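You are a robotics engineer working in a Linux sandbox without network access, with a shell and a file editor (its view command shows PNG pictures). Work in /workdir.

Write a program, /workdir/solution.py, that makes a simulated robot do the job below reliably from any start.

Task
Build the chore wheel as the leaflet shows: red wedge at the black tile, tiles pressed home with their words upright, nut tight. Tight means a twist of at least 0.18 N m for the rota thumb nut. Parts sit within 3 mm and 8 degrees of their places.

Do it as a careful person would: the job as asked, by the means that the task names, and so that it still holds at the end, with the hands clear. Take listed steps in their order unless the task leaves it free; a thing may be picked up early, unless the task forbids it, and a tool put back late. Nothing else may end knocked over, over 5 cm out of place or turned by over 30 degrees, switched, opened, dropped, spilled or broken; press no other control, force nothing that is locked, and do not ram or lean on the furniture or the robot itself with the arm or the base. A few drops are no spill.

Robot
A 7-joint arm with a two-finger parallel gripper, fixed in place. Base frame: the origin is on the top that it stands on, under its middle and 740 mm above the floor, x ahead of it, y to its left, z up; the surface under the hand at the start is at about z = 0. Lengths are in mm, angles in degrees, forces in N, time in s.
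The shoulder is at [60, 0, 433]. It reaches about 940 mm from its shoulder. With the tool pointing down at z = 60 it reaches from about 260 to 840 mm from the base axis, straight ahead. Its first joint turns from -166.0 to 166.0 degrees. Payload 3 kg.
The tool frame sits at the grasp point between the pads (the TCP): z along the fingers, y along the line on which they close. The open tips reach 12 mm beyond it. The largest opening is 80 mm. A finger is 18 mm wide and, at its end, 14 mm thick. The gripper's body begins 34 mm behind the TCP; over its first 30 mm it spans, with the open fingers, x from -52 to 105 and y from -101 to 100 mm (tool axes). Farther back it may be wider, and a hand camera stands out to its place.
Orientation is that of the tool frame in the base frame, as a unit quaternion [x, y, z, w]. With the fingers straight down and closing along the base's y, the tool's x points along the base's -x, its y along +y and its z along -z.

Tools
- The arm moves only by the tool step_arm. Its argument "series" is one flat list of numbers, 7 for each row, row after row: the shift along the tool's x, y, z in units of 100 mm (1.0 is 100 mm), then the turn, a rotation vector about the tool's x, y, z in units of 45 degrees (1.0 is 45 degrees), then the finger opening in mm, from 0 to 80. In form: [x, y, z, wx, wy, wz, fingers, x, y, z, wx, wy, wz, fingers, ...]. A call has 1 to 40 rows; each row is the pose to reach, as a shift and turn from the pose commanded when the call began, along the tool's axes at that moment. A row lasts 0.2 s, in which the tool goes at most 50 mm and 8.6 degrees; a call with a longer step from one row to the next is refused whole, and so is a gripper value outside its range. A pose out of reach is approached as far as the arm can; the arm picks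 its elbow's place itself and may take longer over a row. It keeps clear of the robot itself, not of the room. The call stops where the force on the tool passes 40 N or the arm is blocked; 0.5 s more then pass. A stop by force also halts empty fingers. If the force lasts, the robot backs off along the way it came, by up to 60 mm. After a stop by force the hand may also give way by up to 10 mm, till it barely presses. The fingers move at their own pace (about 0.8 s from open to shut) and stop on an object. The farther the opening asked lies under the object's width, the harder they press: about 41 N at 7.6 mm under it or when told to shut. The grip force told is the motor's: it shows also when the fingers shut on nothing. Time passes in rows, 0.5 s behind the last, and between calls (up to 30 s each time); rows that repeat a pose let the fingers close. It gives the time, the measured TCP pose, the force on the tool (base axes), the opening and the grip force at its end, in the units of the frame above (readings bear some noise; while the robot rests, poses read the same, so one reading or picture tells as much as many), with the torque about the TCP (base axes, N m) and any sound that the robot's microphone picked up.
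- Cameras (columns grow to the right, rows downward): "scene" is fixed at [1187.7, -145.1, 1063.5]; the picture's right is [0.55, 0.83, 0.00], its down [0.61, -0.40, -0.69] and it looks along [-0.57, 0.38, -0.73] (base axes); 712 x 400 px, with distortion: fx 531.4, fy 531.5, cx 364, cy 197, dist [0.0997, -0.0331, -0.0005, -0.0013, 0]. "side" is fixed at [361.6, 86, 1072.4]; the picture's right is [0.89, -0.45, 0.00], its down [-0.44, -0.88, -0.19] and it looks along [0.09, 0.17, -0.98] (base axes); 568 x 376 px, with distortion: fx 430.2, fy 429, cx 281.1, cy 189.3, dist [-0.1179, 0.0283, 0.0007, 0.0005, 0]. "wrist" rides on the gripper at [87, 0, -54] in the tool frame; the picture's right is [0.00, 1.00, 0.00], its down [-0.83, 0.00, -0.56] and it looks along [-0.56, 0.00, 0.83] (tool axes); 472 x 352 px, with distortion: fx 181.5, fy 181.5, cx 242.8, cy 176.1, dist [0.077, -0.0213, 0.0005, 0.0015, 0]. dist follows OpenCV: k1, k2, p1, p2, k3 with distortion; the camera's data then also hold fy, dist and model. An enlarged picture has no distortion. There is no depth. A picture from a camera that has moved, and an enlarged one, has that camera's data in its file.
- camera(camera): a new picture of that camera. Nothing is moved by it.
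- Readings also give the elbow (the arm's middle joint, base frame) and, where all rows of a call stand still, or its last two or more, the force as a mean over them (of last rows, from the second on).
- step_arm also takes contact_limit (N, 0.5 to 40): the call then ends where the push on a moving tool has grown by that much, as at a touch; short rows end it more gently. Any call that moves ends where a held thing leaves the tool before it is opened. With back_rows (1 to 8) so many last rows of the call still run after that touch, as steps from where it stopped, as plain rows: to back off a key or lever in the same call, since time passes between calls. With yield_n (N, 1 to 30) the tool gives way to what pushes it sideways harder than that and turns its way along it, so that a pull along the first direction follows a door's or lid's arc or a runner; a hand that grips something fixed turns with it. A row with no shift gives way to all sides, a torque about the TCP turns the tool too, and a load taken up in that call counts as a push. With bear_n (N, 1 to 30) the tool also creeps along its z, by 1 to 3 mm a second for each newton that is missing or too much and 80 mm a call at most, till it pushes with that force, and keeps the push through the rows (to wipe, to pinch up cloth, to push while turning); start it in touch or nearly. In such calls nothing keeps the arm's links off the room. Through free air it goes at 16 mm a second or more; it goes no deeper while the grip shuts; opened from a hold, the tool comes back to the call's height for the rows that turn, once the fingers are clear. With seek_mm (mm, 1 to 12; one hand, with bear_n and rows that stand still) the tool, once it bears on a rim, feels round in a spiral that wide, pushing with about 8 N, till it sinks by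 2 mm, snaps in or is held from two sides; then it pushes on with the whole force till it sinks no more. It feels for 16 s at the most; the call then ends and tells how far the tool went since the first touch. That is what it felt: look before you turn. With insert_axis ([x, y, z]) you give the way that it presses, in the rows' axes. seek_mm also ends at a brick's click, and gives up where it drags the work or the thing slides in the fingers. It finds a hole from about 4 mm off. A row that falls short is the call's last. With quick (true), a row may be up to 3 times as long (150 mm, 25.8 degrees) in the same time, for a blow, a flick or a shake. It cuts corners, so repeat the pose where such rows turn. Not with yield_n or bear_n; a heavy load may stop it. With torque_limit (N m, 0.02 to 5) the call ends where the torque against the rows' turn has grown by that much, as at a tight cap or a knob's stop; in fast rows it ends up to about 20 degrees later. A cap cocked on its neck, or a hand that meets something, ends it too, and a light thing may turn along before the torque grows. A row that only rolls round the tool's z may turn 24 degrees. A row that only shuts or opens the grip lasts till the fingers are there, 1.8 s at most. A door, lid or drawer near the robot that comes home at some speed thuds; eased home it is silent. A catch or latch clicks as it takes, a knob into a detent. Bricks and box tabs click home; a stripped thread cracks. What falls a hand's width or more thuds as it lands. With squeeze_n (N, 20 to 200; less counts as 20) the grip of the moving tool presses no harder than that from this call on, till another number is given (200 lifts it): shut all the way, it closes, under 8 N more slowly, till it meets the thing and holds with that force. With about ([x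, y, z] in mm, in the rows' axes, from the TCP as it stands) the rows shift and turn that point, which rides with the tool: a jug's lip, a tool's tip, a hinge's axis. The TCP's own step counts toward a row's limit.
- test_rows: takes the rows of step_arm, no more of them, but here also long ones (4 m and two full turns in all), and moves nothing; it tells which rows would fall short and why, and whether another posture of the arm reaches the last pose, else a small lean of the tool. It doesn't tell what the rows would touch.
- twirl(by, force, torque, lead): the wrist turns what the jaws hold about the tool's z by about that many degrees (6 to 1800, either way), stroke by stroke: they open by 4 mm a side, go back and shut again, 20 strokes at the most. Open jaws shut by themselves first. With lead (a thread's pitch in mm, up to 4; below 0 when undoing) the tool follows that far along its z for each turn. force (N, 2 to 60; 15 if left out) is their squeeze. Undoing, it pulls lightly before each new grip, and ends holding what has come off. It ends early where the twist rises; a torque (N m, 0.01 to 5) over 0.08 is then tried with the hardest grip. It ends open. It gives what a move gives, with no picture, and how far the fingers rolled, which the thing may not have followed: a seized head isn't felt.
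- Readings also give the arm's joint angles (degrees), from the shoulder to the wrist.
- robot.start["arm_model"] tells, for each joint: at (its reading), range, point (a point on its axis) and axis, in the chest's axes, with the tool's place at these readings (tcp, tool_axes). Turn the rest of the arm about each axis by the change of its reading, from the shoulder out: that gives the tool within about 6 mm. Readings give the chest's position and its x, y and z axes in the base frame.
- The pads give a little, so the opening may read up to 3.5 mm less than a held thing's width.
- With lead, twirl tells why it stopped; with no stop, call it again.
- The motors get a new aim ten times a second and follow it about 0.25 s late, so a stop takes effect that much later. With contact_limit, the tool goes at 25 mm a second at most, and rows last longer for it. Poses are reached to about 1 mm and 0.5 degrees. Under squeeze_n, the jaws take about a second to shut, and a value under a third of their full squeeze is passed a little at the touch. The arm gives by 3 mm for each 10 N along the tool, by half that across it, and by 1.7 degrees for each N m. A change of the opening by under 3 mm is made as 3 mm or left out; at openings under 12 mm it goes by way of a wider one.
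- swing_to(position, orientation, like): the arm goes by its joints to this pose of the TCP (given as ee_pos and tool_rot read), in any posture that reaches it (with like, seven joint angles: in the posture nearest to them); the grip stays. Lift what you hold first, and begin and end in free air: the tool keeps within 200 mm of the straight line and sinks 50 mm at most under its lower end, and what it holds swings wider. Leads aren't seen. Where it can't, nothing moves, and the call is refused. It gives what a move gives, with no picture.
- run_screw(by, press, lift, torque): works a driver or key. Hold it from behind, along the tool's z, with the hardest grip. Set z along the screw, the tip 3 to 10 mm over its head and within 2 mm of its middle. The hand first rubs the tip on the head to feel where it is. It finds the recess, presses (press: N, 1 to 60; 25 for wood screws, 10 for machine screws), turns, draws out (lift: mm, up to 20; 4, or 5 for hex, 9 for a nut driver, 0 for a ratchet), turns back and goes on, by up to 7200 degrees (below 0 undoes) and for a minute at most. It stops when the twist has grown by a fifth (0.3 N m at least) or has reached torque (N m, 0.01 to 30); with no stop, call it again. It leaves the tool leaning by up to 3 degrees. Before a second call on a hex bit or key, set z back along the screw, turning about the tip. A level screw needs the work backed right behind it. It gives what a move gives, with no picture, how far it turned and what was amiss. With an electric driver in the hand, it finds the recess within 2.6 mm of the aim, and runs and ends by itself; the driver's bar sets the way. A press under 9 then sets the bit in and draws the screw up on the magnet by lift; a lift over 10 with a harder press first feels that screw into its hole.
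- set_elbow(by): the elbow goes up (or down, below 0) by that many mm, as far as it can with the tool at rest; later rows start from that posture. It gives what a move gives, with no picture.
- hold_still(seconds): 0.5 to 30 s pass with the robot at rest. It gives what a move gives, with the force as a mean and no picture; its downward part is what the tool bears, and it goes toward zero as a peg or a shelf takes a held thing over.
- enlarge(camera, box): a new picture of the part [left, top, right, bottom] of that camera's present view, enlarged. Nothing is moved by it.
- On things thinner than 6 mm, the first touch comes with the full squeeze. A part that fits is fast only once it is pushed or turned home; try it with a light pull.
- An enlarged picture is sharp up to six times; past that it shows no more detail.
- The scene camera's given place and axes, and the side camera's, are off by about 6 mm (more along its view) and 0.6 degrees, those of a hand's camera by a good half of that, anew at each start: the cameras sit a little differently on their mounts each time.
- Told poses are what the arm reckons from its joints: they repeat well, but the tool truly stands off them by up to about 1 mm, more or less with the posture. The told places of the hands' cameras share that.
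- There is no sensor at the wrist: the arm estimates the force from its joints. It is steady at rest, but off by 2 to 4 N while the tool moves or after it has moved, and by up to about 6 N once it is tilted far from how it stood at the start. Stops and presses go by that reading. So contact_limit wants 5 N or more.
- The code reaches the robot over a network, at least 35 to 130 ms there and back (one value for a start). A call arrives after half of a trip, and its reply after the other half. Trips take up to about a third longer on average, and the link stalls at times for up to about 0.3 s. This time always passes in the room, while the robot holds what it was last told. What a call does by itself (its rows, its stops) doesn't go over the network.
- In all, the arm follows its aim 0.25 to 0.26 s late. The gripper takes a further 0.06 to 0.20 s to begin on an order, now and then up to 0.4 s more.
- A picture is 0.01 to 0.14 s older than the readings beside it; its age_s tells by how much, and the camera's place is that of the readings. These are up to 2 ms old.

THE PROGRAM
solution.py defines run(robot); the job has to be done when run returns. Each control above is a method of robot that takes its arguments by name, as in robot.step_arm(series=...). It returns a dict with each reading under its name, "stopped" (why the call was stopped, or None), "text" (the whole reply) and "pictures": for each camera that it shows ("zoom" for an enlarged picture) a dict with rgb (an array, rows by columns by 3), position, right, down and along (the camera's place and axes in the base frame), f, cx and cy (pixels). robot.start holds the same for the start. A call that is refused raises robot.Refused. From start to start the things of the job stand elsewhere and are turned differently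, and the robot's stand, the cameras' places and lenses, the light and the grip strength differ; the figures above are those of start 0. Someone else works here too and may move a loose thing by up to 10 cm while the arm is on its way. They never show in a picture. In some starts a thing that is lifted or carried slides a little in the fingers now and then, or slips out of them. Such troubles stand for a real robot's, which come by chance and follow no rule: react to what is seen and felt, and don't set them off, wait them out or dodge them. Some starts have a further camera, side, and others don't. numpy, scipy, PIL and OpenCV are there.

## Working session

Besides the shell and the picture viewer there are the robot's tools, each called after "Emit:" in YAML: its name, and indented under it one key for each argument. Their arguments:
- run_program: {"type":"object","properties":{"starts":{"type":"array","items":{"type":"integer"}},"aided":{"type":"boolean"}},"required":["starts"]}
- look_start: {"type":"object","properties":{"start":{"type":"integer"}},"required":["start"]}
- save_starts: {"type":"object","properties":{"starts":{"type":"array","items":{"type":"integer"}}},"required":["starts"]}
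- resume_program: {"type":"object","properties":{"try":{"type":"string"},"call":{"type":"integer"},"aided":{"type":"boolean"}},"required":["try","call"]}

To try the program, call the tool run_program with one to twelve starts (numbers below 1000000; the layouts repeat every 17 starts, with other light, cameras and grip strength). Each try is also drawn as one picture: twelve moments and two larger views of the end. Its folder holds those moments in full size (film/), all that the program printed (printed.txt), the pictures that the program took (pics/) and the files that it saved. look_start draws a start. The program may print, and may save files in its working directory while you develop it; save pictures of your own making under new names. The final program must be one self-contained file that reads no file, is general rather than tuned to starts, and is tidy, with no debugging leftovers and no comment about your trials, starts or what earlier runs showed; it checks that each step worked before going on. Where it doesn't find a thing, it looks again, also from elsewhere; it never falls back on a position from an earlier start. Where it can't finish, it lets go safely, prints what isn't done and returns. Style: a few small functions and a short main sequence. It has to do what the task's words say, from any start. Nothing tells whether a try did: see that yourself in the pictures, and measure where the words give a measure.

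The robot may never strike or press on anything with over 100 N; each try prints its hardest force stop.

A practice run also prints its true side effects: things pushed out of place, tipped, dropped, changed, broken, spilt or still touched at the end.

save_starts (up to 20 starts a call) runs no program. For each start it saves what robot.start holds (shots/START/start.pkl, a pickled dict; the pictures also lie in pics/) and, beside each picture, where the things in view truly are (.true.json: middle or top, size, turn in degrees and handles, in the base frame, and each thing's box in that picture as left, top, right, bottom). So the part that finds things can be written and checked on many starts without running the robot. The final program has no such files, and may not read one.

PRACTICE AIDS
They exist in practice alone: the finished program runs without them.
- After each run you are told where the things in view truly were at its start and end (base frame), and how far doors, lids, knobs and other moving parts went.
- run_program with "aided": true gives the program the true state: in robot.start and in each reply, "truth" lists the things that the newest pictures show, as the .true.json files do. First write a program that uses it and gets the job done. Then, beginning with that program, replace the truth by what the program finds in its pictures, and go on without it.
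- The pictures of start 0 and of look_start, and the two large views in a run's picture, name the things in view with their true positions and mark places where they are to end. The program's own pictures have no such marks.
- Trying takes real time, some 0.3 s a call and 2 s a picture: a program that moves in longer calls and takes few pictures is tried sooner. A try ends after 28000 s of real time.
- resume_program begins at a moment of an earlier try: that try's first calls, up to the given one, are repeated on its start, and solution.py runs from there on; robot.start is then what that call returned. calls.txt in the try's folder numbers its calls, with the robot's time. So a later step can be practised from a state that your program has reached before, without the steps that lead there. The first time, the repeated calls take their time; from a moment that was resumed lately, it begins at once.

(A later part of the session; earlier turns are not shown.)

```bash
cd /workdir && cat src/b_vision.py src/b2_find.py
```

```text
# ---------------------------------------------------------------- pictures

def project(picture, points):
    """Pixels of points given in the camera's axes; far off the picture for those out of its sight."""
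    x, y = (points[..., k] / np.maximum(points[..., 2], 1e-3) for k in (0, 1))
    square = x * x + y * y
    k1, k2, p1, p2, k3 = picture.get("dist", np.zeros(5))
    gain = 1 + k1 * square + k2 * square ** 2 + k3 * square ** 3
    u = x * gain + 2 * p1 * x * y + p2 * (square + 2 * x * x)
    v = y * gain + 2 * p2 * x * y + p1 * (square + 2 * y * y)
    pixels = np.stack([picture["f"] * u + picture["cx"], picture.get("fy", picture["f"]) * v + picture["cy"]], -1)
    return np.where((square < 2.9)[..., None], pixels, 3000 * np.sign(np.stack([x, y], -1)))


def sample(image, pixels):
    return cv2.remap(image, pixels.astype(np.float32), None, cv2.INTER_LINEAR, borderMode=cv2.BORDER_REPLICATE)


class View:
    """A picture with its camera, and the hand (a shape and its pose) where that is in the way."""

    def __init__(self, picture, hand=()):
        self.picture, self.rgb, self.hand = picture, picture["rgb"], list(hand)
        self.pose = frame(picture["position"], np.array([picture[k] for k in ("right", "down", "along")]).T)
        smooth = cv2.GaussianBlur(16 * np.sqrt(self.rgb.astype(np.float32) + 4), (0, 0), 1)
        self.slopes = [cv2.Sobel(smooth, cv2.CV_32F, k, 1 - k) / 8 for k in (1, 0)]
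        self.grain = np.median(norm(self.slopes[0], axis=2))

    def pixels(self, points, pose=np.eye(4)):
        return project(self.picture, apply(inv(self.pose) @ pose, points))

    def shows(self, pixels, border=4):
        return ((pixels > border) & (pixels < np.array(self.rgb.shape[1::-1]) - 1 - border)).all(-1)

    def outline(self, shape, pose, blockers):
        """The shape's edge points that are in sight, and the way across each edge in the picture."""
        eye = inv(pose) @ self.pose[:, 3]
        points, directions = shape.edges_seen_from(eye[:3])
        pixels = self.pixels(points, pose)
        seen = self.shows(pixels)
        for other, place in list(blockers) + self.hand:
            local = inv(place) @ pose
            seen[seen] = ~other.hides(apply(local, points[seen]), (local @ eye)[:3], 0.3)
        along = (self.pixels(points + 0.1 * directions, pose) - pixels)[seen]
        return points[seen], along[:, ::-1] * [1, -1] / (norm(along, axis=1)[:, None] + 1e-9)

    def edges_across(self, pixels, across, half):
        """On lines across the pixels: how clear an edge lies at each step (0 to 1), and just where."""
        steps = np.arange(-half - 1, half + 2)
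        probes = pixels[:, None] + steps[:, None] * across[:, None]
        along = (across[:, ::-1] * [1, -1])[:, None]
        slope = sum(sample(self.slopes[k], probes + side * along) * across[:, k, None, None].astype(np.float32)
                    for k in (0, 1) for side in (-2.5, 0, 2.5)) / 3
        strength = norm(slope, axis=2)
        sharp = norm(slope - 0.8 * ndimage.median_filter(slope, (1, 11, 1)), axis=2)[:, 1:-1]
        before, middle, after = strength[:, :-2], strength[:, 1:-1], strength[:, 2:]
        merit = (middle >= before) * (middle > after) * sharp ** 2 / (sharp ** 2 + (2.5 * self.grain + 0.5) ** 2)
        return merit, steps[1:-1] + (0.5 * (before - after) / (before - 2 * middle + after - 1e-9)).clip(-0.5, 0.5)


def best_change(merit, slope, values, spreads, share, sharpest):
    """The change of the values that moves most edge points onto edges: a swarm search."""
    chance, half = np.random.default_rng(0), merit.shape[1] // 2
    rows = np.arange(len(merit)) * merit.shape[1]
    kept = np.zeros((1, len(values)))
    for stage, blur in enumerate(np.geomspace(max(half / 7, 1.5), max(sharpest, 1), 5)):
        hill = -0.5 * (np.arange(-int(2 * blur), int(2 * blur) + 1)[None] / blur) ** 2
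        eased = ndimage.grey_dilation(merit, structure=0.6 * hill).ravel()
        jitter = chance.normal(size=(1500, len(values))) * spreads * share * 0.45 ** stage
        tried = np.vstack([kept, kept[np.arange(1500) % len(kept)] + jitter])
        steps = (tried.astype(np.float32) @ slope.T.astype(np.float32) + (half + 0.5)).astype(int)
        score = 60 * eased[rows + steps.clip(0, 2 * half)].mean(1) - 0.5 * (((values + tried) / spreads) ** 2).sum(1)
        kept = tried[np.argsort(-score)[:50]]
    return kept[0]


def least_squares_change(merit, offsets, slope, values, spreads, weight):
    """The change that fits the nearest edges best; offsets and slope count in standard errors."""
    change = np.zeros(len(values))
    for _ in range(5):
        trust = merit * np.exp(-0.5 * ((offsets - (slope @ change)[:, None]) / 2.5) ** 2)
        nearest = np.arange(len(merit)), trust.argmax(1)
        pull = slope.T * trust[nearest] * weight / len(merit)
        change = np.linalg.solve(pull @ slope + np.diag(spreads ** -2), pull @ offsets[nearest] - values / spreads ** 2)
    return change, trust[nearest].mean()


def fit(views, shape, poses_for, spreads, blockers=(), shares=(1, 0.3, 0, 0)):
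    """The values that lay the shape's edges on those of the pictures, and how well they lie (0 to 1).

    poses_for gives the shape's pose in each view; spreads say how far each value may stray from 0.
    """
    spreads = np.asarray(spreads, float)
    values, support = np.zeros(len(spreads)), 0
    for share in shares:
        nudged = [poses_for(values + nudge) for nudge in 1e-3 * np.eye(len(values))]
        lines, slopes, errors = [], [], []
        for k, (view, pose) in enumerate(zip(views, poses_for(values))):
            points, across = view.outline(shape, pose, blockers)
            if len(points) > 10:
                pixels = view.pixels(points, pose)
                lines.append((view, pixels, across))
                slopes.append([((view.pixels(points, poses[k]) - pixels) * across).sum(1) * 1e3 for poses in nudged])
                scale = view.picture["f"] / norm(apply(pose, points) - view.pose[:3, 3], axis=1)
                errors.append(np.hypot(0.15 * scale, 0.45))
        if not lines:
            return values, 0
        slope, error = np.hstack(slopes).T, np.concatenate(errors)[:, None]
        half = int(min(2.5 * share * np.percentile(norm(slope * spreads, axis=1), 95) + 7, 80))
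        merit, offsets = map(np.vstack, zip(*(view.edges_across(*line, half) for view, *line in lines)))
        if share:
            values = values + best_change(merit, slope, values, spreads, share, 1.5 * error.mean())
        else:
            change, support = least_squares_change(merit, offsets / error, slope / error, values, spreads, 25 * len(lines))
            values = values + change
    return values, support


def refine(views, shape, guess, spreads, pivot=None, blockers=(), **options):
    """The shape's pose near the guess; it may shift along and turn about the pivot's axes."""
    pivot = guess if pivot is None else pivot

    def moved(six):
        return pivot @ twist(six) @ inv(pivot) @ guess

    six, support = fit(views, shape, lambda six: [moved(six)] * len(views), spreads, blockers, **options)
    return moved(six), support


# ---------------------------------------------------------------- finding things

def flattened(view, plane, half, step):
    """The picture laid on the plane, half pixels to each side: columns along its x, rows along its y."""
    ticks = np.arange(-half, half + 1) * step
    points = apply(plane, np.stack(np.meshgrid(ticks, ticks, [0]), -1)[:, :, 0])
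    pixels = view.pixels(points)
    seen = view.shows(pixels, 1)
    seen[seen] = ~STAND.hides(points[seen], view.pose[:3, 3], 0)
    return np.float32(sample(view.rgb, pixels)), np.float32(seen)


def edge_field(rgb):
    """For each pixel the way across its edge, as a vector at twice that angle; long at clear edges."""
    smooth = cv2.GaussianBlur(16 * np.sqrt(rgb + 4), (0, 0), 1)
    x, y = (cv2.Sobel(smooth, cv2.CV_32F, k, 1 - k) / 8 for k in (1, 0))
    field = np.stack([(x * x - y * y).sum(2), 2 * (x * y).sum(2)], -1)
    return field / ((x * x + y * y).sum(2, keepdims=True) + 8)


def tinted(rgb, colour):
    hue, stray, least, most = colour
    hsv = cv2.cvtColor(rgb, cv2.COLOR_RGB2HSV)
    glare = (hsv[..., 2] > 235) & (hsv[..., 1] < least)
    return np.float32(glare | (abs(wrap(hsv[..., 0] - hue)) <= stray) & (hsv[..., 1] >= least) & (hsv[..., 1] <= most))


def lettering(word, height, step):
    """The white word as it stands on a tile's face."""
    ink = cv2.putText(np.zeros((120, 400), np.uint8), word, (10, 90), cv2.FONT_HERSHEY_SIMPLEX, 3, 255, 14)
    x, y, width, depth = cv2.boundingRect(ink)
    ticks = [np.arange(-round(size / step), round(size / step) + 1) * step for size in (25, 9.5)]
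    pixels = np.stack(np.meshgrid(*ticks), -1) * [width / 43, -depth / height] + [x + width / 2, y + depth / 2]
    return sample(cv2.GaussianBlur(np.float32(ink), (0, 0), 3.5 * step), pixels)


def stencils(look, step):
    """The edges of a thing's face, and its area, as filters for a flattened picture."""
    edges = look.shape.edges
    x, y, _, along_x, along_y = edges[(abs(edges[:, 2] - look.face) < 0.5) & (abs(edges[:, 5]) < 0.1), :5].T
    half = int(abs(np.r_[x, y]).max() / step) + 1
    pixels = np.int32(np.round(np.c_[x, y] / step)) + half
    rim, area = np.zeros((2 * half + 1, 2 * half + 1, 2), np.float32), np.zeros((2 * half + 1,) * 2, np.float32)
    np.add.at(rim, tuple(pixels.T[::-1]), np.c_[along_y ** 2 - along_x ** 2, -2 * along_x * along_y] / len(x))
    cv2.fillConvexPoly(area, cv2.convexHull(pixels), 1)
    return rim, area / area.sum()


def matched(image, stencil, method=cv2.TM_CCORR):
    rows, columns = (size // 2 for size in stencil.shape[:2])
    return cv2.matchTemplate(cv2.copyMakeBorder(image, rows, rows, columns, columns, cv2.BORDER_CONSTANT), stencil, method)


def likeness(rgb, look, step):
    """How well the colour, and the word if there is one, fit with the thing at each pixel (0 to 1)."""
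    score = (matched(tinted(rgb, look.colour), stencils(look, step)[1]) / 0.45).clip(0, 1)
    if look.word:
        strokes = (image - cv2.GaussianBlur(image, (0, 0), 3 / step) for image in (rgb.min(2), lettering(*look.word, step)))
        score *= matched(*strokes, cv2.TM_CCOEFF_NORMED).clip(0)
    return score


def likeness_at(view, look, pose):
    rgb, _ = flattened(view, pose @ at(z=look.face), int(abs(look.corners()[:, :2]).max()) + 4, 1)
    middle = len(rgb) // 2
    return likeness(rgb, look, 1)[middle - 3:middle + 4, middle - 3:middle + 4].max()


def sightings(view, look, middle, reach, step):
    """Scores and poses, the best first, of what may be the thing, upright near the middle and on its level."""
    half, rim, found = int(reach / step), stencils(look, step)[0], []
    flat, seen = flattened(view, at(*middle[:2], middle[2] + look.face), half, step)
    for yaw in np.arange(0, look.period or 1, 3 if look is BOARD else 5):
        turn = cv2.getRotationMatrix2D((half, half), float(yaw), 1)
        rgb, inside = (cv2.warpAffine(image, turn, seen.shape) for image in (flat, seen))
        score = 1 if look.word else matched(edge_field(rgb) * cv2.erode(inside, None, iterations=2)[..., None], rim)
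        score = score * likeness(rgb, look, step) * inside
        peaks = np.argwhere((score == ndimage.maximum_filter(score, 9)) & (score > 0.6 * score.max() + 0.02))
        found += [(score[y, x], at(*middle, yaw) @ at((x - half) * step, (y - half) * step)) for y, x in peaks]
    kept = []
    for score, pose in sorted(found, key=lambda pair: -pair[0])[:200]:
        if len(kept) < 4 and all(gap(pose, other)[0] > 20 for _, other in kept):
            kept.append((score, pose))
    return kept
```

```bash
cd /workdir && cat src/c_arm.py src/e_main.py src/z_log.py
```

```text
# ---------------------------------------------------------------- the arm

OVERLOOK, SIGHT = 300, 230
PITCH, TIGHT = 1.25, 0.3


def raised(pose, by):
    return at(z=by) @ pose


def backed(pose, by):
    return pose @ at(z=-by)


def polar(pose):
    """Radius, bearing and height about the shoulder, and the tool's yaw within the wrist's range."""
    x, y = pose[:2, 3] - SHOULDER
    bearing = np.degrees(np.arctan2(y, x))
    return np.array([np.hypot(x, y), bearing, pose[2, 3], bearing + 45 + wrap(yaw_of(pose) - bearing - 45)])


def straight(start, *goals, step=30):
    way = [start]
    for goal in goals:
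        distance, angle = gap(way[-1], goal)
        count = int(max(distance / step, angle / 7)) + 1
        way += [between(way[-1], goal, k / count) for k in range(1, count + 1)]
    return way[1:]


def arc(a, b):
    """An eased way round the robot's base from a to b."""
    start, end = polar(a), polar(b)
    leans = [frame(axes=(at(yaw=-yaw_of(pose)) @ pose)[:3, :3]) for pose in (a, b)]
    turn = abs(end[3] - start[3]) + gap(*leans)[1]
    count = int(max(gap(a, b)[0] / 24, turn / 5.2)) + 2
    way = []
    for time in np.arange(1, count + 1) / count:
        share = time - 0.4 * np.sin(2 * np.pi * time) / (2 * np.pi)
        radius, bearing, height, yaw = start + share * (end - start)
        way.append(at(*SHOULDER + radius * at(yaw=bearing)[:2, 0], height, yaw) @ between(*leans, share))
    return way


def way_up(pose, height):
    """Up from a pose near the table, and out from whatever the tool leans under."""
    way = [raised(pose, 10)]
    if tilt_of(pose) > 10 and STAND.distance(raised(pose, 85 - pose[2, 3])[None, :3, 3]) < 130 > pose[2, 3] + 30:
        way.append(backed(way[-1], 60))
    return way + [raised(way[-1], max(height - way[-1][2, 3], 0))]


def route(start, goal, height):
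    """Up to the height, round to the goal, and down."""
    out, back = ([pose] if pose[2, 3] > height - 25 else way_up(pose, height) for pose in (start, goal))
    return straight(start, *out) + arc(out[-1], back[-1]) + straight(*back[::-1], goal)


class Arm:
    """Moves in the base frame, and pictures of the hand's camera."""

    def __init__(self, robot):
        self.robot, self.opening, self.heard = robot, 80, ""
        self.read(robot.start)
        self.aim = self.pose
        self.lens = robot.start["pictures"]["wrist"]
        self.camera = inv(self.pose) @ View(self.lens).pose

    def read(self, reply):
        self.reply, self.width = reply, reply["width"]
        self.pose = frame(reply["ee_pos"], Rotation.from_quat(reply["tool_rot"]).as_matrix())
        self.heard += "".join(line for line in reply["text"].splitlines() if line.startswith("heard"))
        return reply

    def rows(self, way):
        series, last = [], np.zeros(3)
        for pose in way:
            six = untwist(inv(self.aim) @ pose)
            axis = six[3:] / (norm(six[3:]) + 1e-9)
            last = min((six[3:] + turn * axis for turn in (0, -360, 360)), key=lambda same: norm(same - last))
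            series += [*(six[:3] / 100).tolist(), *(last / 45).tolist(), float(self.opening)]
        return series

    def reaches(self, way):
        kept = way[::-max(3, len(way) // 40 + 1)][::-1]
        try:
            return "every row is in reach" in self.robot.test_rows(series=self.rows(kept))["text"]
        except self.robot.Refused:
            return False

    def follow(self, way, settle=3, **options):
        """Runs through the poses and lets the arm settle; tells why it stopped early, if it did."""
        poses = straight(self.aim, *way, step=45) + way[-1:] * settle
        for first in range(0, len(poses), 40):
            part = poses[first:first + 40]
            stopped = self.read(self.robot.step_arm(series=self.rows(part), **options))["stopped"]
            self.aim = self.pose if stopped or "bear_n" in options else part[-1]
            if stopped and "left the tool" in stopped:
                raise Trouble("it slipped out of the fingers")
            if stopped:
                return stopped

    def go(self, way, within=3):
        """A move through free air."""
        for _ in range(3):
            stopped = self.follow(way)
            if stopped:
                raise Trouble(stopped)
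            self.aim = between(self.aim, self.pose, 1 if gap(self.aim, self.pose)[0] > 1.2 else 0.4)
            miss = gap(self.pose, way[-1])[0]
            if miss < within:
                return
            if miss > 25:
                break
            way = way[-1:]
        if miss > 4:
            raise Trouble("the arm fell short")

    def feel(self, target, step=3, limit=7):
        """Goes straight towards the target, slowly, till it is there or a touch holds it up."""
        for _ in range(6):
            before = self.pose
            stopped = self.follow(straight(self.aim, target, step=step), settle=0, contact_limit=limit)
            if not stopped or gap(before, self.pose)[0] < 1:
                break

    def grip(self, opening):
        self.opening = min(opening, 80)
        self.follow([self.aim], settle=1)

    def travel(self, goal, height=130, within=3):
        self.go(route(self.aim, goal, max(height, min(self.aim[2, 3], OVERLOOK) if self.aim[2, 3] > 250 else 0)), within)

    def twirl(self, by):
        """Turns the nut in the jaws; tells whether the twist has risen to that of a tight nut."""
        self.read(self.robot.twirl(by=by, force=15, torque=TIGHT, lead=PITCH * np.sign(by)))
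        self.aim, self.opening = self.pose, 0 if self.reply["grasp_force"] > 2 else self.width
        return "rose to the torque" in self.reply["text"]

    def overlook(self, spot, side=0):
        """A picture of the table round the spot from high above, or None if the arm cannot get there."""
        stances = [(0, 28), (80, 28), (150, 28), (-70, 28)]
        for turn, lean in stances[side % 4:] + stances[:side % 4] + [(0, 0)]:
            tool = tool_at((0, 0, 0), polar(frame(spot))[1] + turn, lean)
            eye = tool @ self.camera
            sight = eye[:3, :3] @ [0, -0.15, 1]
            tool[:3, 3] = spot + sight / sight[2] * (OVERLOOK - spot[2] + eye[2, 3]) - eye[:3, 3]
            if STAND.distance(apply(tool, hand_points(80))) > 40 and self.reaches(route(self.aim, tool, OVERLOOK)):
                self.travel(tool, OVERLOOK, within=10)
                return self.look(spot + np.c_[circle(SIGHT, corners=8), np.zeros(8)])

    def look(self, points=None):
        """An enlarged picture of the hand's camera that takes in the points, or nearly all it sees."""
        size = np.array(self.lens["rgb"].shape[1::-1])
        low, high = np.zeros(2), size * [1, 0.84]
        if points is not None:
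            pixels = project(self.lens, apply(inv(self.pose @ self.camera), points))
            low, high = pixels.min(0).clip(0, size), pixels.max(0).clip(0, size)
        half = size * np.clip(((high - low) / size).max(), 1 / 6, 0.84) / 2
        middle = ((low + high) / 2).clip(half, size - half)
        reply = self.robot.enlarge(camera="wrist", box=[int(v) for v in (*middle - half, *middle + half)])
        view = View(reply["pictures"]["zoom"], [(hand_shape(self.width + 2.5), self.pose), (STAND, np.eye(4))])
        view.pose = self.pose @ self.camera
        return view


def run(robot):
    job = Job(Arm(robot))
    try:
        job.keep_trying(job.set_up)
        for name in PARTS:
            job.keep_trying(job.add, name)
        job.straighten_wheel(6)
        print("The chore wheel is built and its nut is tight.")
    except (Trouble, robot.Refused) as trouble:
        print(f"Not done ({trouble}):", ", ".join(name for name in PARTS if name not in job.built) or "turning the wheel")
    try:
        job.stand_clear()
    except (Trouble, robot.Refused) as trouble:
        print("The hand could not be taken clear:", trouble)


np.set_printoptions(precision=2,suppress=True,linewidth=200)
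import pickle, sys
_n=[0]; _job=[None]; _now=[None]
def _who(k=2):
    f=sys._getframe(k); out=[]
    while f and len(out)<3 and f.f_code.co_name not in ('run','keep_trying','add'):
        if not f.f_code.co_name.startswith(('_','<')): out.append(f.f_code.co_name)
        f=f.f_back
    return '<'.join(out)
def _S(s): return (s.solids,s.edges)
_refine=refine
def refine(views,shape,guess,spreads,pivot=None,blockers=(),**kw):
    r=_refine(views,shape,guess,spreads,pivot,blockers,**kw); _n[0]+=1
    pv=guess if pivot is None else pivot
    def pic(p): return {**p,'rgb':cv2.imencode('.png',p['rgb'])[1]}
    pickle.dump(dict(views=[(pic(v.picture),v.pose,getattr(v,'width',80),v.hand[0][1] if v.hand else None,None) for v in views],shape=_S(shape),guess=guess,spreads=spreads,pivot=pivot,blockers=[(_S(s),p) for s,p in blockers],kw=kw,result=r),open(f'fit{_n[0]:03d}.pkl','wb'))
    print(f'  [{_n[0]}]',_who(),untwist(inv(pv)@r[0]@inv(guess)@pv),round(r[1],2))
    return r
_look=Arm.look
def _look2(self,*a,**k):
    v=_look(self,*a,**k); v.width=self.width; return v
Arm.look=_look2
_read=Arm.read
def _read2(self,reply):
    _read(self,reply); job=_job[0]; who=_who()
    if job:
        extra=[l for l in reply['text'].split('\n') if l.split(':')[0] not in ('clock','ee_pos','tool_rot','force','wrist_torque','width','grasp_force','joint angles','elbow','chest position','chest axes','mean force') and not l.startswith('joints allow')]
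        rel=''
        if job.held is not None and _now[0]:
            part=PARTS[_now[0]]; H=at(*part.handle); rel=untwist(inv(job.seat(_now[0])@H)@self.pose@job.held@H)
        if extra or not who.startswith('follow<go') or (len(rel) and norm(rel[:2])<2 and rel[2]<part.entry+5):
            print('   ',who.replace('follow<',''),rel if len(rel) else self.pose[:3,3],'F',reply['force'],'w',reply['width'],'t',reply['clock'],' | '.join(extra)[:300].replace('the force on the tool changed by as much as was asked; the commanded pose now lies on the row\'s line, as far along as the tool got','touch'))
    return reply
Arm.read=_read2
def _wrap(cls,name,after):
    f=getattr(cls,name)
    def _g(self,*a,**k):
        if isinstance(self,World): _job[0]=self
        r=f(self,*a,**k); after(self,r,*a); return r
    setattr(cls,name,_g)
def _cg(self,r,name):
    _now[0]=name; g,w=r; print('GRASP',name,'yaw',round(yaw_of(g)),'lean',round(tilt_of(g)),w,polar(self.loose[name]@g),'t',self.arm.reply['clock'])
_wrap(Job,'choose_grasp',_cg)
_wrap(World,'recognise',lambda s,r,name,g,d: print('SEEN' if r else 'NOT SEEN',name,(s.last_seen[name],round(yaw_of(s.loose[name]),1),round(tilt_of(s.loose[name]),1),round(likeness_at(r,PARTS[name],s.loose[name]),2)) if r else g[:3,3]))
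_wrap(World,'find_board',lambda s,r,*a: print('BOARD',s.board[:3,3],yaw_of(s.board),'spin',s.spin))
_wrap(World,'calibrate',lambda s,r: print('CALIB',s.board[:3,3],yaw_of(s.board),s.arm.camera[:3,3]))
_wrap(World,'is_seated',lambda s,r,name: (print('SEATED' if r else 'NOT SEATED',name,'spin',round(s.spin,1),'t',s.arm.reply['clock']),print('STATE',repr((s.board.tolist(),float(s.spin),s.arm.camera.tolist(),s.leaflet.tolist(),{k:v.tolist() for k,v in s.loose.items()})),file=open('state.txt','a'))))
_wrap(Job,'nut_height',lambda s,r: print('NUT',round(r,2),s.arm.reply['wrist_torque']))
_wrap(Arm,'overlook',lambda s,r,spot,*a: print('OVERLOOK',spot,r is not None,'t',s.reply['clock']))
```

```bash
cd /workdir && cat src/d_job.py
```

```text
# ---------------------------------------------------------------- what is where

FINDING_ORDER = sorted(PARTS, key=lambda name: (name in ("black tile", "nut"), name != "disc"))
SEARCH_SPOTS = [(x, y) for y in (10, -170, 130) for x in (-270, 270, 0)]
LEVELS = 3, BOARD_TOP, 38


def pivot_at(pose, point):
    return frame(apply(pose, np.array(point, float)))


class World:
    """What is known of the board, the wheel's spin on it, and the loose, held and built parts."""

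    def __init__(self, arm):
        self.arm, self.board, self.leaflet, self.spin = arm, None, None, 0
        self.loose, self.last_seen, self.built, self.held = {}, {}, [], None

    def seat(self, name):
        return self.board @ at(yaw=0 if "tile" in name else self.spin) @ PARTS[name].seat

    def assembly(self, *kinds):
        """The board with all that is built on it, or just the built things of these kinds."""
        shape = Shape().add(BOARD.shape, np.eye(4)) if not kinds or "board" in kinds else Shape()
        for name in self.built:
            if not kinds or name.split()[-1] in kinds:
                shape.add(PARTS[name].shape, inv(self.board) @ self.seat(name))
        return shape

    def clearance(self, tool, opening, skip):
        """The room between the hand and all that is known, but for one loose part."""
        points = apply(tool, hand_points(opening))
        things = [(self.assembly(), self.board), (LEAFLET, self.leaflet)]
        things += [(PARTS[name].shape, pose) for name, pose in self.loose.items() if name != skip]
        rooms = [shape.distance(apply(inv(pose), points)) for shape, pose in things]
        return min(STAND.distance(points) - 4, 8 * (points[:, 2].min() + 0.5), *rooms)

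    def height(self, name):
        """How far the held part's underside is above its seat, at its highest."""
        underside = PARTS[name].corners()
        underside = underside[underside[:, 2] < 1] * (PARTS[name].period == 360)
        return apply(inv(self.seat(name)) @ self.arm.pose @ self.held, underside)[:, 2].max()

    # ------------------------------------------------------------ the board

    def board_spots(self):
        """Where to look for the board: where it was, where the fixed cameras suggest, and all round."""
        if self.board is not None:
            yield self.board[:3, 3] * [1, 1, 0]
        view = View(self.arm.robot.camera(camera="scene")["pictures"]["scene"])
        guesses = [refine([view], BOARD.shape, guess, [4, 4, 5, 0.3, 0.3, 2])
                   for _, guess in sightings(view, BOARD, np.array([200, 0, 0]), 900, 4)]
        for pose, _ in sorted(guesses, key=lambda guess: -guess[1])[:3]:
            yield pose[:3, 3] * [1, 1, 0]
        for bearing in (0, 35, -35, 70, -70):
            yield np.r_[SHOULDER, 0] + 450 * at(yaw=bearing)[:3, 0]

    def find_board(self, name=None):
        for side, spot in enumerate(self.board_spots()):
            view = self.arm.overlook(spot, side)
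            for _, guess in sightings(view, BOARD, spot, 300, 2.5) if view else []:
                pose, support = refine([view], BOARD.shape, guess, [4, 4, 3, 0.2, 0.2, 2], blockers=self.in_hand(name))
                if support > 0.62:
                    old = np.eye(4) if self.board is None else self.board
                    self.board = at(*pose[:2, 3], old[2, 3], yaw_of(pose) - yaw_of(old)) @ frame(axes=old[:3, :3])
                    self.leaflet = self.board if self.leaflet is None else self.leaflet
                    return self.see_wheel([view], name, range(-60, 61, 15))
        raise Trouble("the board was not found")

    def calibrate(self):
        """Finds the board's exact pose and the camera's true place on the hand, from several sides."""
        arm, views = self.arm, []
        bearing = polar(self.board)[1]
        for turn, lean, height in ((0, 25, 190), (-75, 5, 190), (-20, 0, 115), (70, 10, 130), (150, 5, 170)):
            arm.travel(tool_at(self.board[:3, 3] + [0, 0, height], bearing + turn, lean))
            views.append(arm.look())

        def poses_for(values):
            board = self.board @ twist(values[:6])
            return [view.pose @ inv(view.pose @ twist(values[6:])) @ board for view in views]

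        values, support = fit(views, BOARD.shape, poses_for, [4, 4, 0.25, 0.05, 0.05, 1, 3, 3, 4, 0.3, 0.3, 0.3],
                              shares=(1, 0.6, 0.3, 0.15, 0, 0, 0))
        if support < 0.55:
            raise Trouble("the board was not made out")
        self.board, arm.camera = self.board @ twist(values[:6]), arm.camera @ twist(values[6:])

    def in_hand(self, name):
        return [] if self.held is None else [(PARTS[name].shape, self.arm.pose @ self.held)]

    def see_wheel(self, views, name, turns=(0,)):
        """Measures the wheel's spin; gives the shift by which it sits off the stud's axis."""
        if "disc" not in self.built:
            return np.eye(4)
        wheel, middle = self.assembly("disc", "wedge"), pivot_at(self.board, (0, 0, 40))
        blockers = self.in_hand(name) + [(self.assembly("cap", "nut"), self.board)]
        fits = [refine(views, wheel, self.board @ at(yaw=turn), [0.4, 0.4, 0.4, 0.2, 0.2, 6], middle, blockers)
                for turn in turns]
        pose, _ = max(fits, key=lambda one: one[1] - gap(self.board, one[0])[1] / 1000)
        turn = yaw_of(inv(self.board) @ pose)
        self.spin += turn
        return pose @ inv(self.board @ at(yaw=turn))

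    def see_board(self, name, views):
        """Measures the board anew, most of all at this part's seat; gives what see_wheel gives."""
        part = PARTS[name]
        blockers = self.in_hand(name) + [(self.assembly("disc", "wedge", "cap", "nut"), self.board)]
        board, support = refine(views, self.assembly("board", "tile"), self.board, [3, 3, 1, 0.15, 0.15, 1.5],
                                pivot_at(self.seat(name), (*part.handle, part.entry)), blockers)
        if support < 0.5:
            raise Trouble("the board is not where it was")
        self.board = board
        return self.see_wheel(views, name)

    # ------------------------------------------------------------ the parts

    def recognise(self, name, guess, doubt):
        """Takes a close look for a loose part near the guess; notes its pose and gives the view if it is there."""
        part = PARTS[name]
        view = self.arm.look(apply(guess, part.corners(4 * doubt)))
        middle = guess @ at(*part.handle, part.face)
        pose, support = refine([view], part.shape, guess, [doubt, doubt, 0.8, 0.1, 0.1, 4], middle)
        tipped, rival = refine([view], part.shape, guess, [doubt, doubt, 6, 8, 8, 4], middle)
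        if rival > support + 0.1:
            pose, support = tipped, rival
        if part.word:
            pose = max((pose, pose @ at(yaw=180)), key=lambda way: likeness_at(view, part, way))
        self.loose.pop(name, None)
        if support > (0.4 if part.word else 0.55) and likeness_at(view, part, pose) > 0.58:
            self.loose[name], self.last_seen[name] = pose, apply(pose, np.r_[part.handle, 0])
            return view

    def could_lie(self, name, pose):
        """Whether the part would rest on something there, and clear of all else."""
        middle = pose @ at(*PARTS[name].handle, 6)
        things = [(PARTS[other].shape, place) for other, place in self.loose.items()] + [(self.assembly(), self.board)]
        room = min(shape.distance((inv(place) @ middle)[None, :3, 3]) for shape, place in things)
        return room > 0 and (pose[2, 3] < 10 or room < 20)

    def survey(self, spot, side=0, wanted=None):
        """Looks down on the spot and notes the loose parts that lie round it."""
        view = self.arm.overlook(spot * [1, 1, 0], side)
        if view is None:
            return
        self.loose = {name: pose for name, pose in self.loose.items() if norm(self.last_seen[name] - spot) > 130}
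        for name in FINDING_ORDER:
            for level in LEVELS if name == wanted else LEVELS[:1]:
                if name not in self.loose and name not in self.built:
                    any(score > 0.55 and self.could_lie(name, guess) and self.recognise(name, guess, 2.5)
                        for score, guess in sightings(view, PARTS[name], np.r_[spot[:2], level], SIGHT, 1.5))

    def find(self, name):
        """Looks for a loose part where it was last seen, and then all round the board."""
        spots = [apply(self.board, np.array([x, y, 0])) for x, y in SEARCH_SPOTS]
        near = self.last_seen.get(name, self.board[:3, 3])
        for side, spot in enumerate([near, near] + sorted(spots, key=lambda spot: norm(spot - near))):
            if name not in self.loose:
                self.survey(spot, side, name)
        if name not in self.loose:
            raise Trouble("it was not found")

    def see_held(self, name):
        """Measures how the part sits in the fingers: as it did, unless it fits much better elsewhere."""
        arm, part = self.arm, PARTS[name]
        if arm.width < 5:
            raise Trouble("it is not in the fingers")
        guess, blockers = arm.pose @ self.held, [(self.assembly(), self.board)]
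        for margin in (7, 25):
            views = [arm.look(apply(guess, part.corners(margin)))]
            (pose, support), (slid, rival) = (refine(views, part.shape, guess, spreads, arm.pose, blockers) for spreads in (
                [0.4, 0.8, 0.4, 0.5, 0.7, 0.7], margin * np.array([0.25, 0.1, 0.3, 0.15, 0.5, 0.5])))
            if max(support, rival) > (0.6 if margin < 10 else 0.5):
                self.held = inv(arm.pose) @ (slid if rival > support + 0.07 else pose)
                return
        raise Trouble("it was not made out in the fingers")

    def see_seat(self, name):
        """Measures the board in a wide and a close picture of the part's seat; gives the wheel's shift and the views."""
        part, seat = PARTS[name], self.seat(name)
        points = PARTS["disc"].corners(4) if "wedge" in name else part.corners(15)
        views = [self.arm.look(), self.arm.look(np.vstack([apply(raised(seat, z), points) for z in (0, part.entry)]))]
        return self.see_board(name, views), views

    def is_seated(self, name):
        """Looks whether the part, let go, sits in its place."""
        part = PARTS[name]
        _, views = self.see_seat(name)
        middle = self.seat(name) @ at(*part.handle)
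        pose, support = refine(views, part.shape, self.seat(name), [1, 1, 2, 3, 3, 3], middle, [(self.assembly(), self.board)])
        off = untwist(inv(middle) @ pose @ at(*part.handle))
        self.last_seen[name] = middle[:3, 3]
        turned = part.period and abs(off[5]) > 5
        return support > 0.5 and norm(off[:2]) < 2.5 and off[2] < 1.8 and norm(off[3:5]) < 4.5 and not turned


# ---------------------------------------------------------------- the job

CARRY_HEIGHT, TRIES = 100, 7
NUT_RESTS = [(100, 55), (-100, 55), (100, 105), (-100, 105)]


def strain(tool):
    """How awkward the wrist's turn is at this pose of the tool."""
    _, bearing, _, yaw = polar(tool)
    return max(0, abs(yaw - bearing - 45) - 100) / 10 + abs(wrap(yaw - bearing)) / 200


def grasp_on(part, yaw, lean=0):
    drop = 12 * np.cos(np.radians(lean)) + 8.3 * np.sin(np.radians(lean))
    return tool_at((*part.handle, part.tips + drop), yaw, lean)


class Job(World):
    """The steps of the assembly."""

    def __init__(self, arm):
        super().__init__(arm)
        self.taken_from, self.failures = None, 0

    def set_up(self):
        self.find_board()
        self.calibrate()
        for x, y in SEARCH_SPOTS[:2]:
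            self.survey(apply(self.board, np.array([x, y, 0])))

    # ------------------------------------------------------------ picking up

    def grasp_cost(self, name, grasp, width):
        part, start = PARTS[name], self.loose[name]
        room = self.clearance(start @ grasp, width + 10, name)
        eyes = [(tool @ self.arm.camera)[:3, 3] for tool in (start @ grasp, way_up(start @ grasp, 110)[-1])]
        near, far = (STAND.hides(apply(start, part.corners()), eye, 0).mean() for eye in eyes)
        cost = tilt_of(grasp) / 20 + strain(start @ grasp) + max(0, 8 - room) / 2 + near + 8 * far
        cost += 6 * (name == "nut" and tilt_of(grasp) > 1)
        if part.period == 360:
            goal = self.seat(name) @ grasp
            cost += strain(goal) / 2 + 10 * (self.clearance(goal, width + 8, name) < 0)
            cost += width / 8 * (abs(wrap(yaw_of(grasp) - 90, 180)) > 1)
        return cost if room > 0 else np.inf

    def choose_grasp(self, name):
        """The tool's pose on the part and the part's width there: clear of all else, and within reach."""
        part = PARTS[name]
        options = [(grasp_on(part, yaw, lean), width) for yaw, width in part.grips
                   for lean in ((42, 47) if name == "spacer" else (0, 20, 33, 40, 47))]
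        costs = np.array([self.grasp_cost(name, *option) for option in options])
        for grasp, width in (options[k] for k in np.argsort(costs) if costs[k] < np.inf):
            way = route(self.arm.aim, self.loose[name] @ grasp, 130)
            if part.period == 360:
                way += route(way[-1], self.seat(name) @ grasp, 130)
            if self.arm.reaches(way):
                return grasp, width
        del self.loose[name]
        raise Trouble("there is no way to take hold of it")

    def pick(self, name):
        arm, part = self.arm, PARTS[name]
        arm.opening = 80
        self.find(name)
        expected, (grasp, width) = self.loose[name], self.choose_grasp(name)
        arm.travel(way_up(expected @ grasp, 110)[-1])
        view = self.recognise(name, expected, 4)
        if view is None or max(gap(expected @ grasp, self.loose[name] @ grasp)) > 12:
            raise Trouble("it is not where it was")
        pose, arm.opening = self.loose.pop(name), width + 11
        arm.go(straight(arm.aim, backed(pose @ grasp, 55), backed(pose @ grasp, 25), step=15))
        arm.feel(pose @ grasp, 4)
        arm.follow([arm.aim], settle=2)
        if gap(arm.pose, pose @ grasp)[0] > 4:
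            raise Trouble("the fingers met something")
        pose, _ = refine([view, arm.look(apply(pose, part.corners(7)))], part.shape, pose, [1, 1, 0.6, 0.1, 0.1, 1])
        arm.grip(0)
        if abs(arm.width - width + 1) > 4:
            raise Trouble("the fingers missed it")
        self.held, self.taken_from, self.failures = inv(arm.pose) @ pose, pose, 0

    def let_go(self, rise=60):
        arm = self.arm
        arm.grip(arm.width + 10)
        self.held = None
        arm.follow([raised(arm.aim, 4)], settle=0)
        arm.go([raised(arm.aim, rise - 4)], within=12)
        arm.grip(80)

    def put_down(self, name, place):
        """Sets the held part down there, by touch."""
        goal = place @ inv(self.held)
        self.arm.travel(raised(goal, 15))
        self.arm.feel(raised(goal, -8), 1.5)
        self.let_go(60 if STAND.distance(raised(goal, 60)[None, :3, 3]) > 110 else 8)
        self.loose[name], self.last_seen[name] = place, place[:3, 3]

    # ------------------------------------------------------------ putting in place

    def choose_place(self, name, places):
        """The best of the places, and the turn that the part's symmetry allows, to bring the held part to."""
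        options = [(place, at(yaw=turn)) for place in places for turn in np.arange(0, 360, PARTS[name].period or 15)]

        def cost(option):
            goal = option[0] @ option[1] @ inv(self.held)
            away = abs(wrap(yaw_of(goal) - yaw_of(self.leaflet) - 90)) if tilt_of(goal) > 10 else 180
            return strain(goal) + max(0, 6 - self.clearance(goal, self.arm.width + 8, name)) / 2 + max(0, 80 - away) / 40

        for place, turn in sorted(options, key=cost):
            goal = place @ turn @ inv(self.held)
            hover = raised(goal, CARRY_HEIGHT - place[2, 3])
            if self.arm.reaches(route(self.arm.aim, hover, hover[2, 3]) + straight(hover, goal)):
                return place, turn
        raise Trouble("there is no way to its place")

    def bring(self, name):
        """Carries the held part to just above where it begins to fit."""
        arm, part, play = self.arm, PARTS[name], np.eye(4)
        _, turn = self.choose_place(name, [self.seat(name)])
        out = 5 if "wedge" in name else 0

        def tool(height, out=0):
            return play @ self.seat(name) @ at(0, out, height) @ turn @ inv(self.held)

        high = tool(CARRY_HEIGHT - part.seat[2, 3], out)
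        arm.travel(high, high[2, 3])
        play = self.see_board(name, [arm.look()])
        if part.period == 360:
            arm.go(straight(arm.aim, tool(part.entry + 28, out), step=15))
        self.see_held(name)
        play, _ = self.see_seat(name)
        low = tool(part.entry + 6, out)
        arm.go(straight(arm.aim, low, step=10) + straight(low, tool(part.entry + 3), step=2), within=0.45)

    def sink(self, name, to, step, limit):
        self.arm.feel(raised(self.arm.pose, to - self.height(name)), step, limit)

    def insert(self, name):
        """Lowers the held part into its seat, feeling for the way in where it catches."""
        arm, part = self.arm, PARTS[name]
        self.sink(name, part.entry - 6, 1.2, 7)
        self.see_held(name)
        if self.height(name) > part.entry - 2.2:
            arm.follow([arm.aim], settle=1, bear_n=9, seek_mm=3, insert_axis=(-arm.pose[2, :3]).tolist())
            self.see_held(name)
        if self.height(name) > 6:
            self.sink(name, 4, 4, 12)
        self.sink(name, -3, 1.5, 9)
        if self.height(name) > 5:
            raise Trouble("it does not go in")

    def press(self):
        """Pushes down till the tile snaps home; tells whether it has."""
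        arm = self.arm
        for limit in (22, 34):
            if "snap" not in arm.heard:
                arm.follow(straight(arm.aim, raised(arm.aim, -16), step=1.2), contact_limit=limit)
        return "snap" in arm.heard

    def press_with_tips(self, name):
        arm = self.arm
        arm.grip(0)
        arm.go([tool_at(apply(self.seat(name), np.array([0, 0, PARTS[name].face + 20])), yaw_of(arm.aim))])
        self.press()
        self.let_go()

    def fit_in(self, name):
        self.arm.heard = ""
        self.bring(name)
        self.insert(name)
        home = "tile" not in name or self.press()
        self.let_go()
        if not home and self.is_seated(name) is not None:
            self.press_with_tips(name)

    # ------------------------------------------------------------ the wheel and its nut

    def straighten_wheel(self, within):
        """Turns the wheel by the red wedge's knob till that wedge is at the black tile."""
        arm, red = self.arm, PARTS["red wedge"]
        for _ in range(3):
            if abs(self.spin) < within:
                return
            seat = self.seat("red wedge")
            grasp = min((raised(grasp_on(red, yaw), 2) for yaw in (90, 270)), key=lambda grasp: strain(seat @ grasp))
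            arm.opening = 26
            arm.travel(raised(seat @ grasp, 50))
            self.see_seat("red wedge")
            arm.feel(self.seat("red wedge") @ grasp, 3)
            arm.grip(0)
            spins = np.linspace(self.spin, 0, int(abs(self.spin) / 2) + 2)
            arm.follow([self.board @ at(yaw=spin) @ red.seat @ grasp for spin in spins], contact_limit=12)
            self.spin = yaw_of(inv(self.board) @ arm.pose @ inv(grasp))
            self.let_go()
            self.see_seat("red wedge")
        if abs(self.spin) > 7:
            raise Trouble("the wheel does not turn into place")

    def nut_height(self):
        """How far the nut between the open jaws still is above its seat."""
        arm, nut, seat = self.arm, PARTS["nut"], self.seat("nut")
        guess = raised(seat, arm.pose[2, 3] - seat[2, 3] - nut.tips - 12)
        pose, support = refine([arm.look(apply(guess, nut.corners(10)))], nut.shape, guess, [0.5, 0.5, 2, 0.5, 0.5, 1])
        self.last_seen["nut"] = seat[:3, 3]
        if support < 0.5:
            raise Trouble("it has not stayed on the stud")
        return pose[2, 3] - seat[2, 3]

    def screw_on(self):
        arm = self.arm
        if tilt_of(self.held) > 8:
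            place, turn = self.choose_place("nut", [self.board @ at(x, y, BOARD_TOP) for x, y in NUT_RESTS])
            self.put_down("nut", place @ turn)
            self.pick("nut")
        self.bring("nut")
        self.sink("nut", 6, 1.2, 7)
        self.held = None
        for _ in range(8):
            tight, height = arm.twirl(720), self.nut_height()
            if tight and height < 2.5:
                return self.let_go()
            if tight:
                arm.twirl(-1440)
                self.held = inv(arm.pose) @ raised(self.seat("nut"), self.nut_height())
                raise Trouble("it went on crooked")
        raise Trouble("it does not get tight")

    # ------------------------------------------------------------ the steps, and trying again

    def add(self, name):
        if self.held is None:
            if name == "nut":
                self.straighten_wheel(3)
            self.pick(name)
        if name == "nut":
            self.screw_on()
        else:
            self.fit_in(name)
        if not self.is_seated(name):
            raise Trouble("it does not sit in its place")
        self.built.append(name)

    def back_out(self, name):
        """Comes clear of the work, and notes whether the part is still in the fingers."""
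        arm = self.arm
        arm.follow([arm.aim], settle=2)
        if self.held is None:
            return arm.grip(arm.width + 10)
        pose = arm.pose @ self.held
        if arm.width < 5:
            self.held, self.last_seen[name] = None, apply(pose, np.r_[PARTS[name].handle, 0])
        elif gap(pose, self.board)[0] < 160 and pose[2, 3] < CARRY_HEIGHT:
            arm.feel(raised(arm.pose, CARRY_HEIGHT - pose[2, 3]), 5, 15)

    def recover(self, name):
        self.back_out(name)
        self.failures += 1
        if self.held is not None and self.failures > 1:
            self.put_down(name, self.taken_from)
            del self.loose[name]
        if name in self.loose:
            return
        self.find_board(name)

    def keep_trying(self, step, *name):
        for attempt in range(TRIES):
            try:
                if attempt and name:
                    self.recover(*name)
                return step(*name)
            except (Trouble, self.arm.robot.Refused) as trouble:
                print(*name or ["setting up"], "-", trouble)
        raise Trouble("gave up")

    def stand_clear(self):
        """Sets down what is still held and takes the hand up out of the way."""
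        name = next((name for name in PARTS if name not in self.built), None)
        self.back_out(name)
        if self.held is not None:
            self.put_down(name, self.taken_from)
        self.arm.travel(way_up(self.arm.aim, 200)[-1], within=20)
```

```bash
cd /workdir && cat brief.sh part.sh v.py; ls runs; sh part.sh runs/020_start46 "GRASP nut" 120 260 | head -150
```

```text
# brief.sh rundir : the main events
grep -v -E '^  |^OVERLOOK' runs/$1/printed.txt | sed 's/array//; s/np.float[0-9]*//g' | cut -c1-${3:-130} | head -${2:-70}
# part.sh rundir from-pattern [lines] [width]
sed -n "/$2/,\$p" runs/$1/printed.txt | grep -v -E 'let_go|grip<|^    pick|feel<pick|see_board<|see_wheel<|find_board' | sed 's/<fit_in//; s/<bring//; s/stopped in row//; s/; the commanded pose is now the measured one//; s/array//; s/np.float[0-9]*//g' | cut -c1-${4:-150} | head -${3:-60}
# v.py run n[:view] ...   draws recorded fits
from lib import *
import sys
run=sys.argv[1]; run=int(run) if run.isdigit() else run; ims=[]
for a in sys.argv[2:]:
    n,*k=a.split(':'); d=loadfit(run,int(n))
    for v in ([d['views'][int(k[0])]] if k else d['views']):
        im=draw(v,d['shape'],d['result'][0],d['blockers'],gain=1.4); cv2.putText(im,a,(5,20),0,.7,(255,255,0),2); ims.append(im)
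sheet(ims)
006_start4
009_start4
010_start2
011_start2
012_start2
013_start2
014_start0
015_start0
016_start0
017_start0
018_start17
018_start18
018_start19
018_start20
018_start21
018_start22
018_start23
018_start24
018_start25
018_start29
018_start32
018_start33
019_start17
019_start21
019_start22
019_start23
019_start25
019_start26
019_start27
019_start28
019_start30
019_start31
019_start32
019_start33
020_start34
020_start46sed: can't read runs/runs/020_start46/printed.txt: No such file or directory
```

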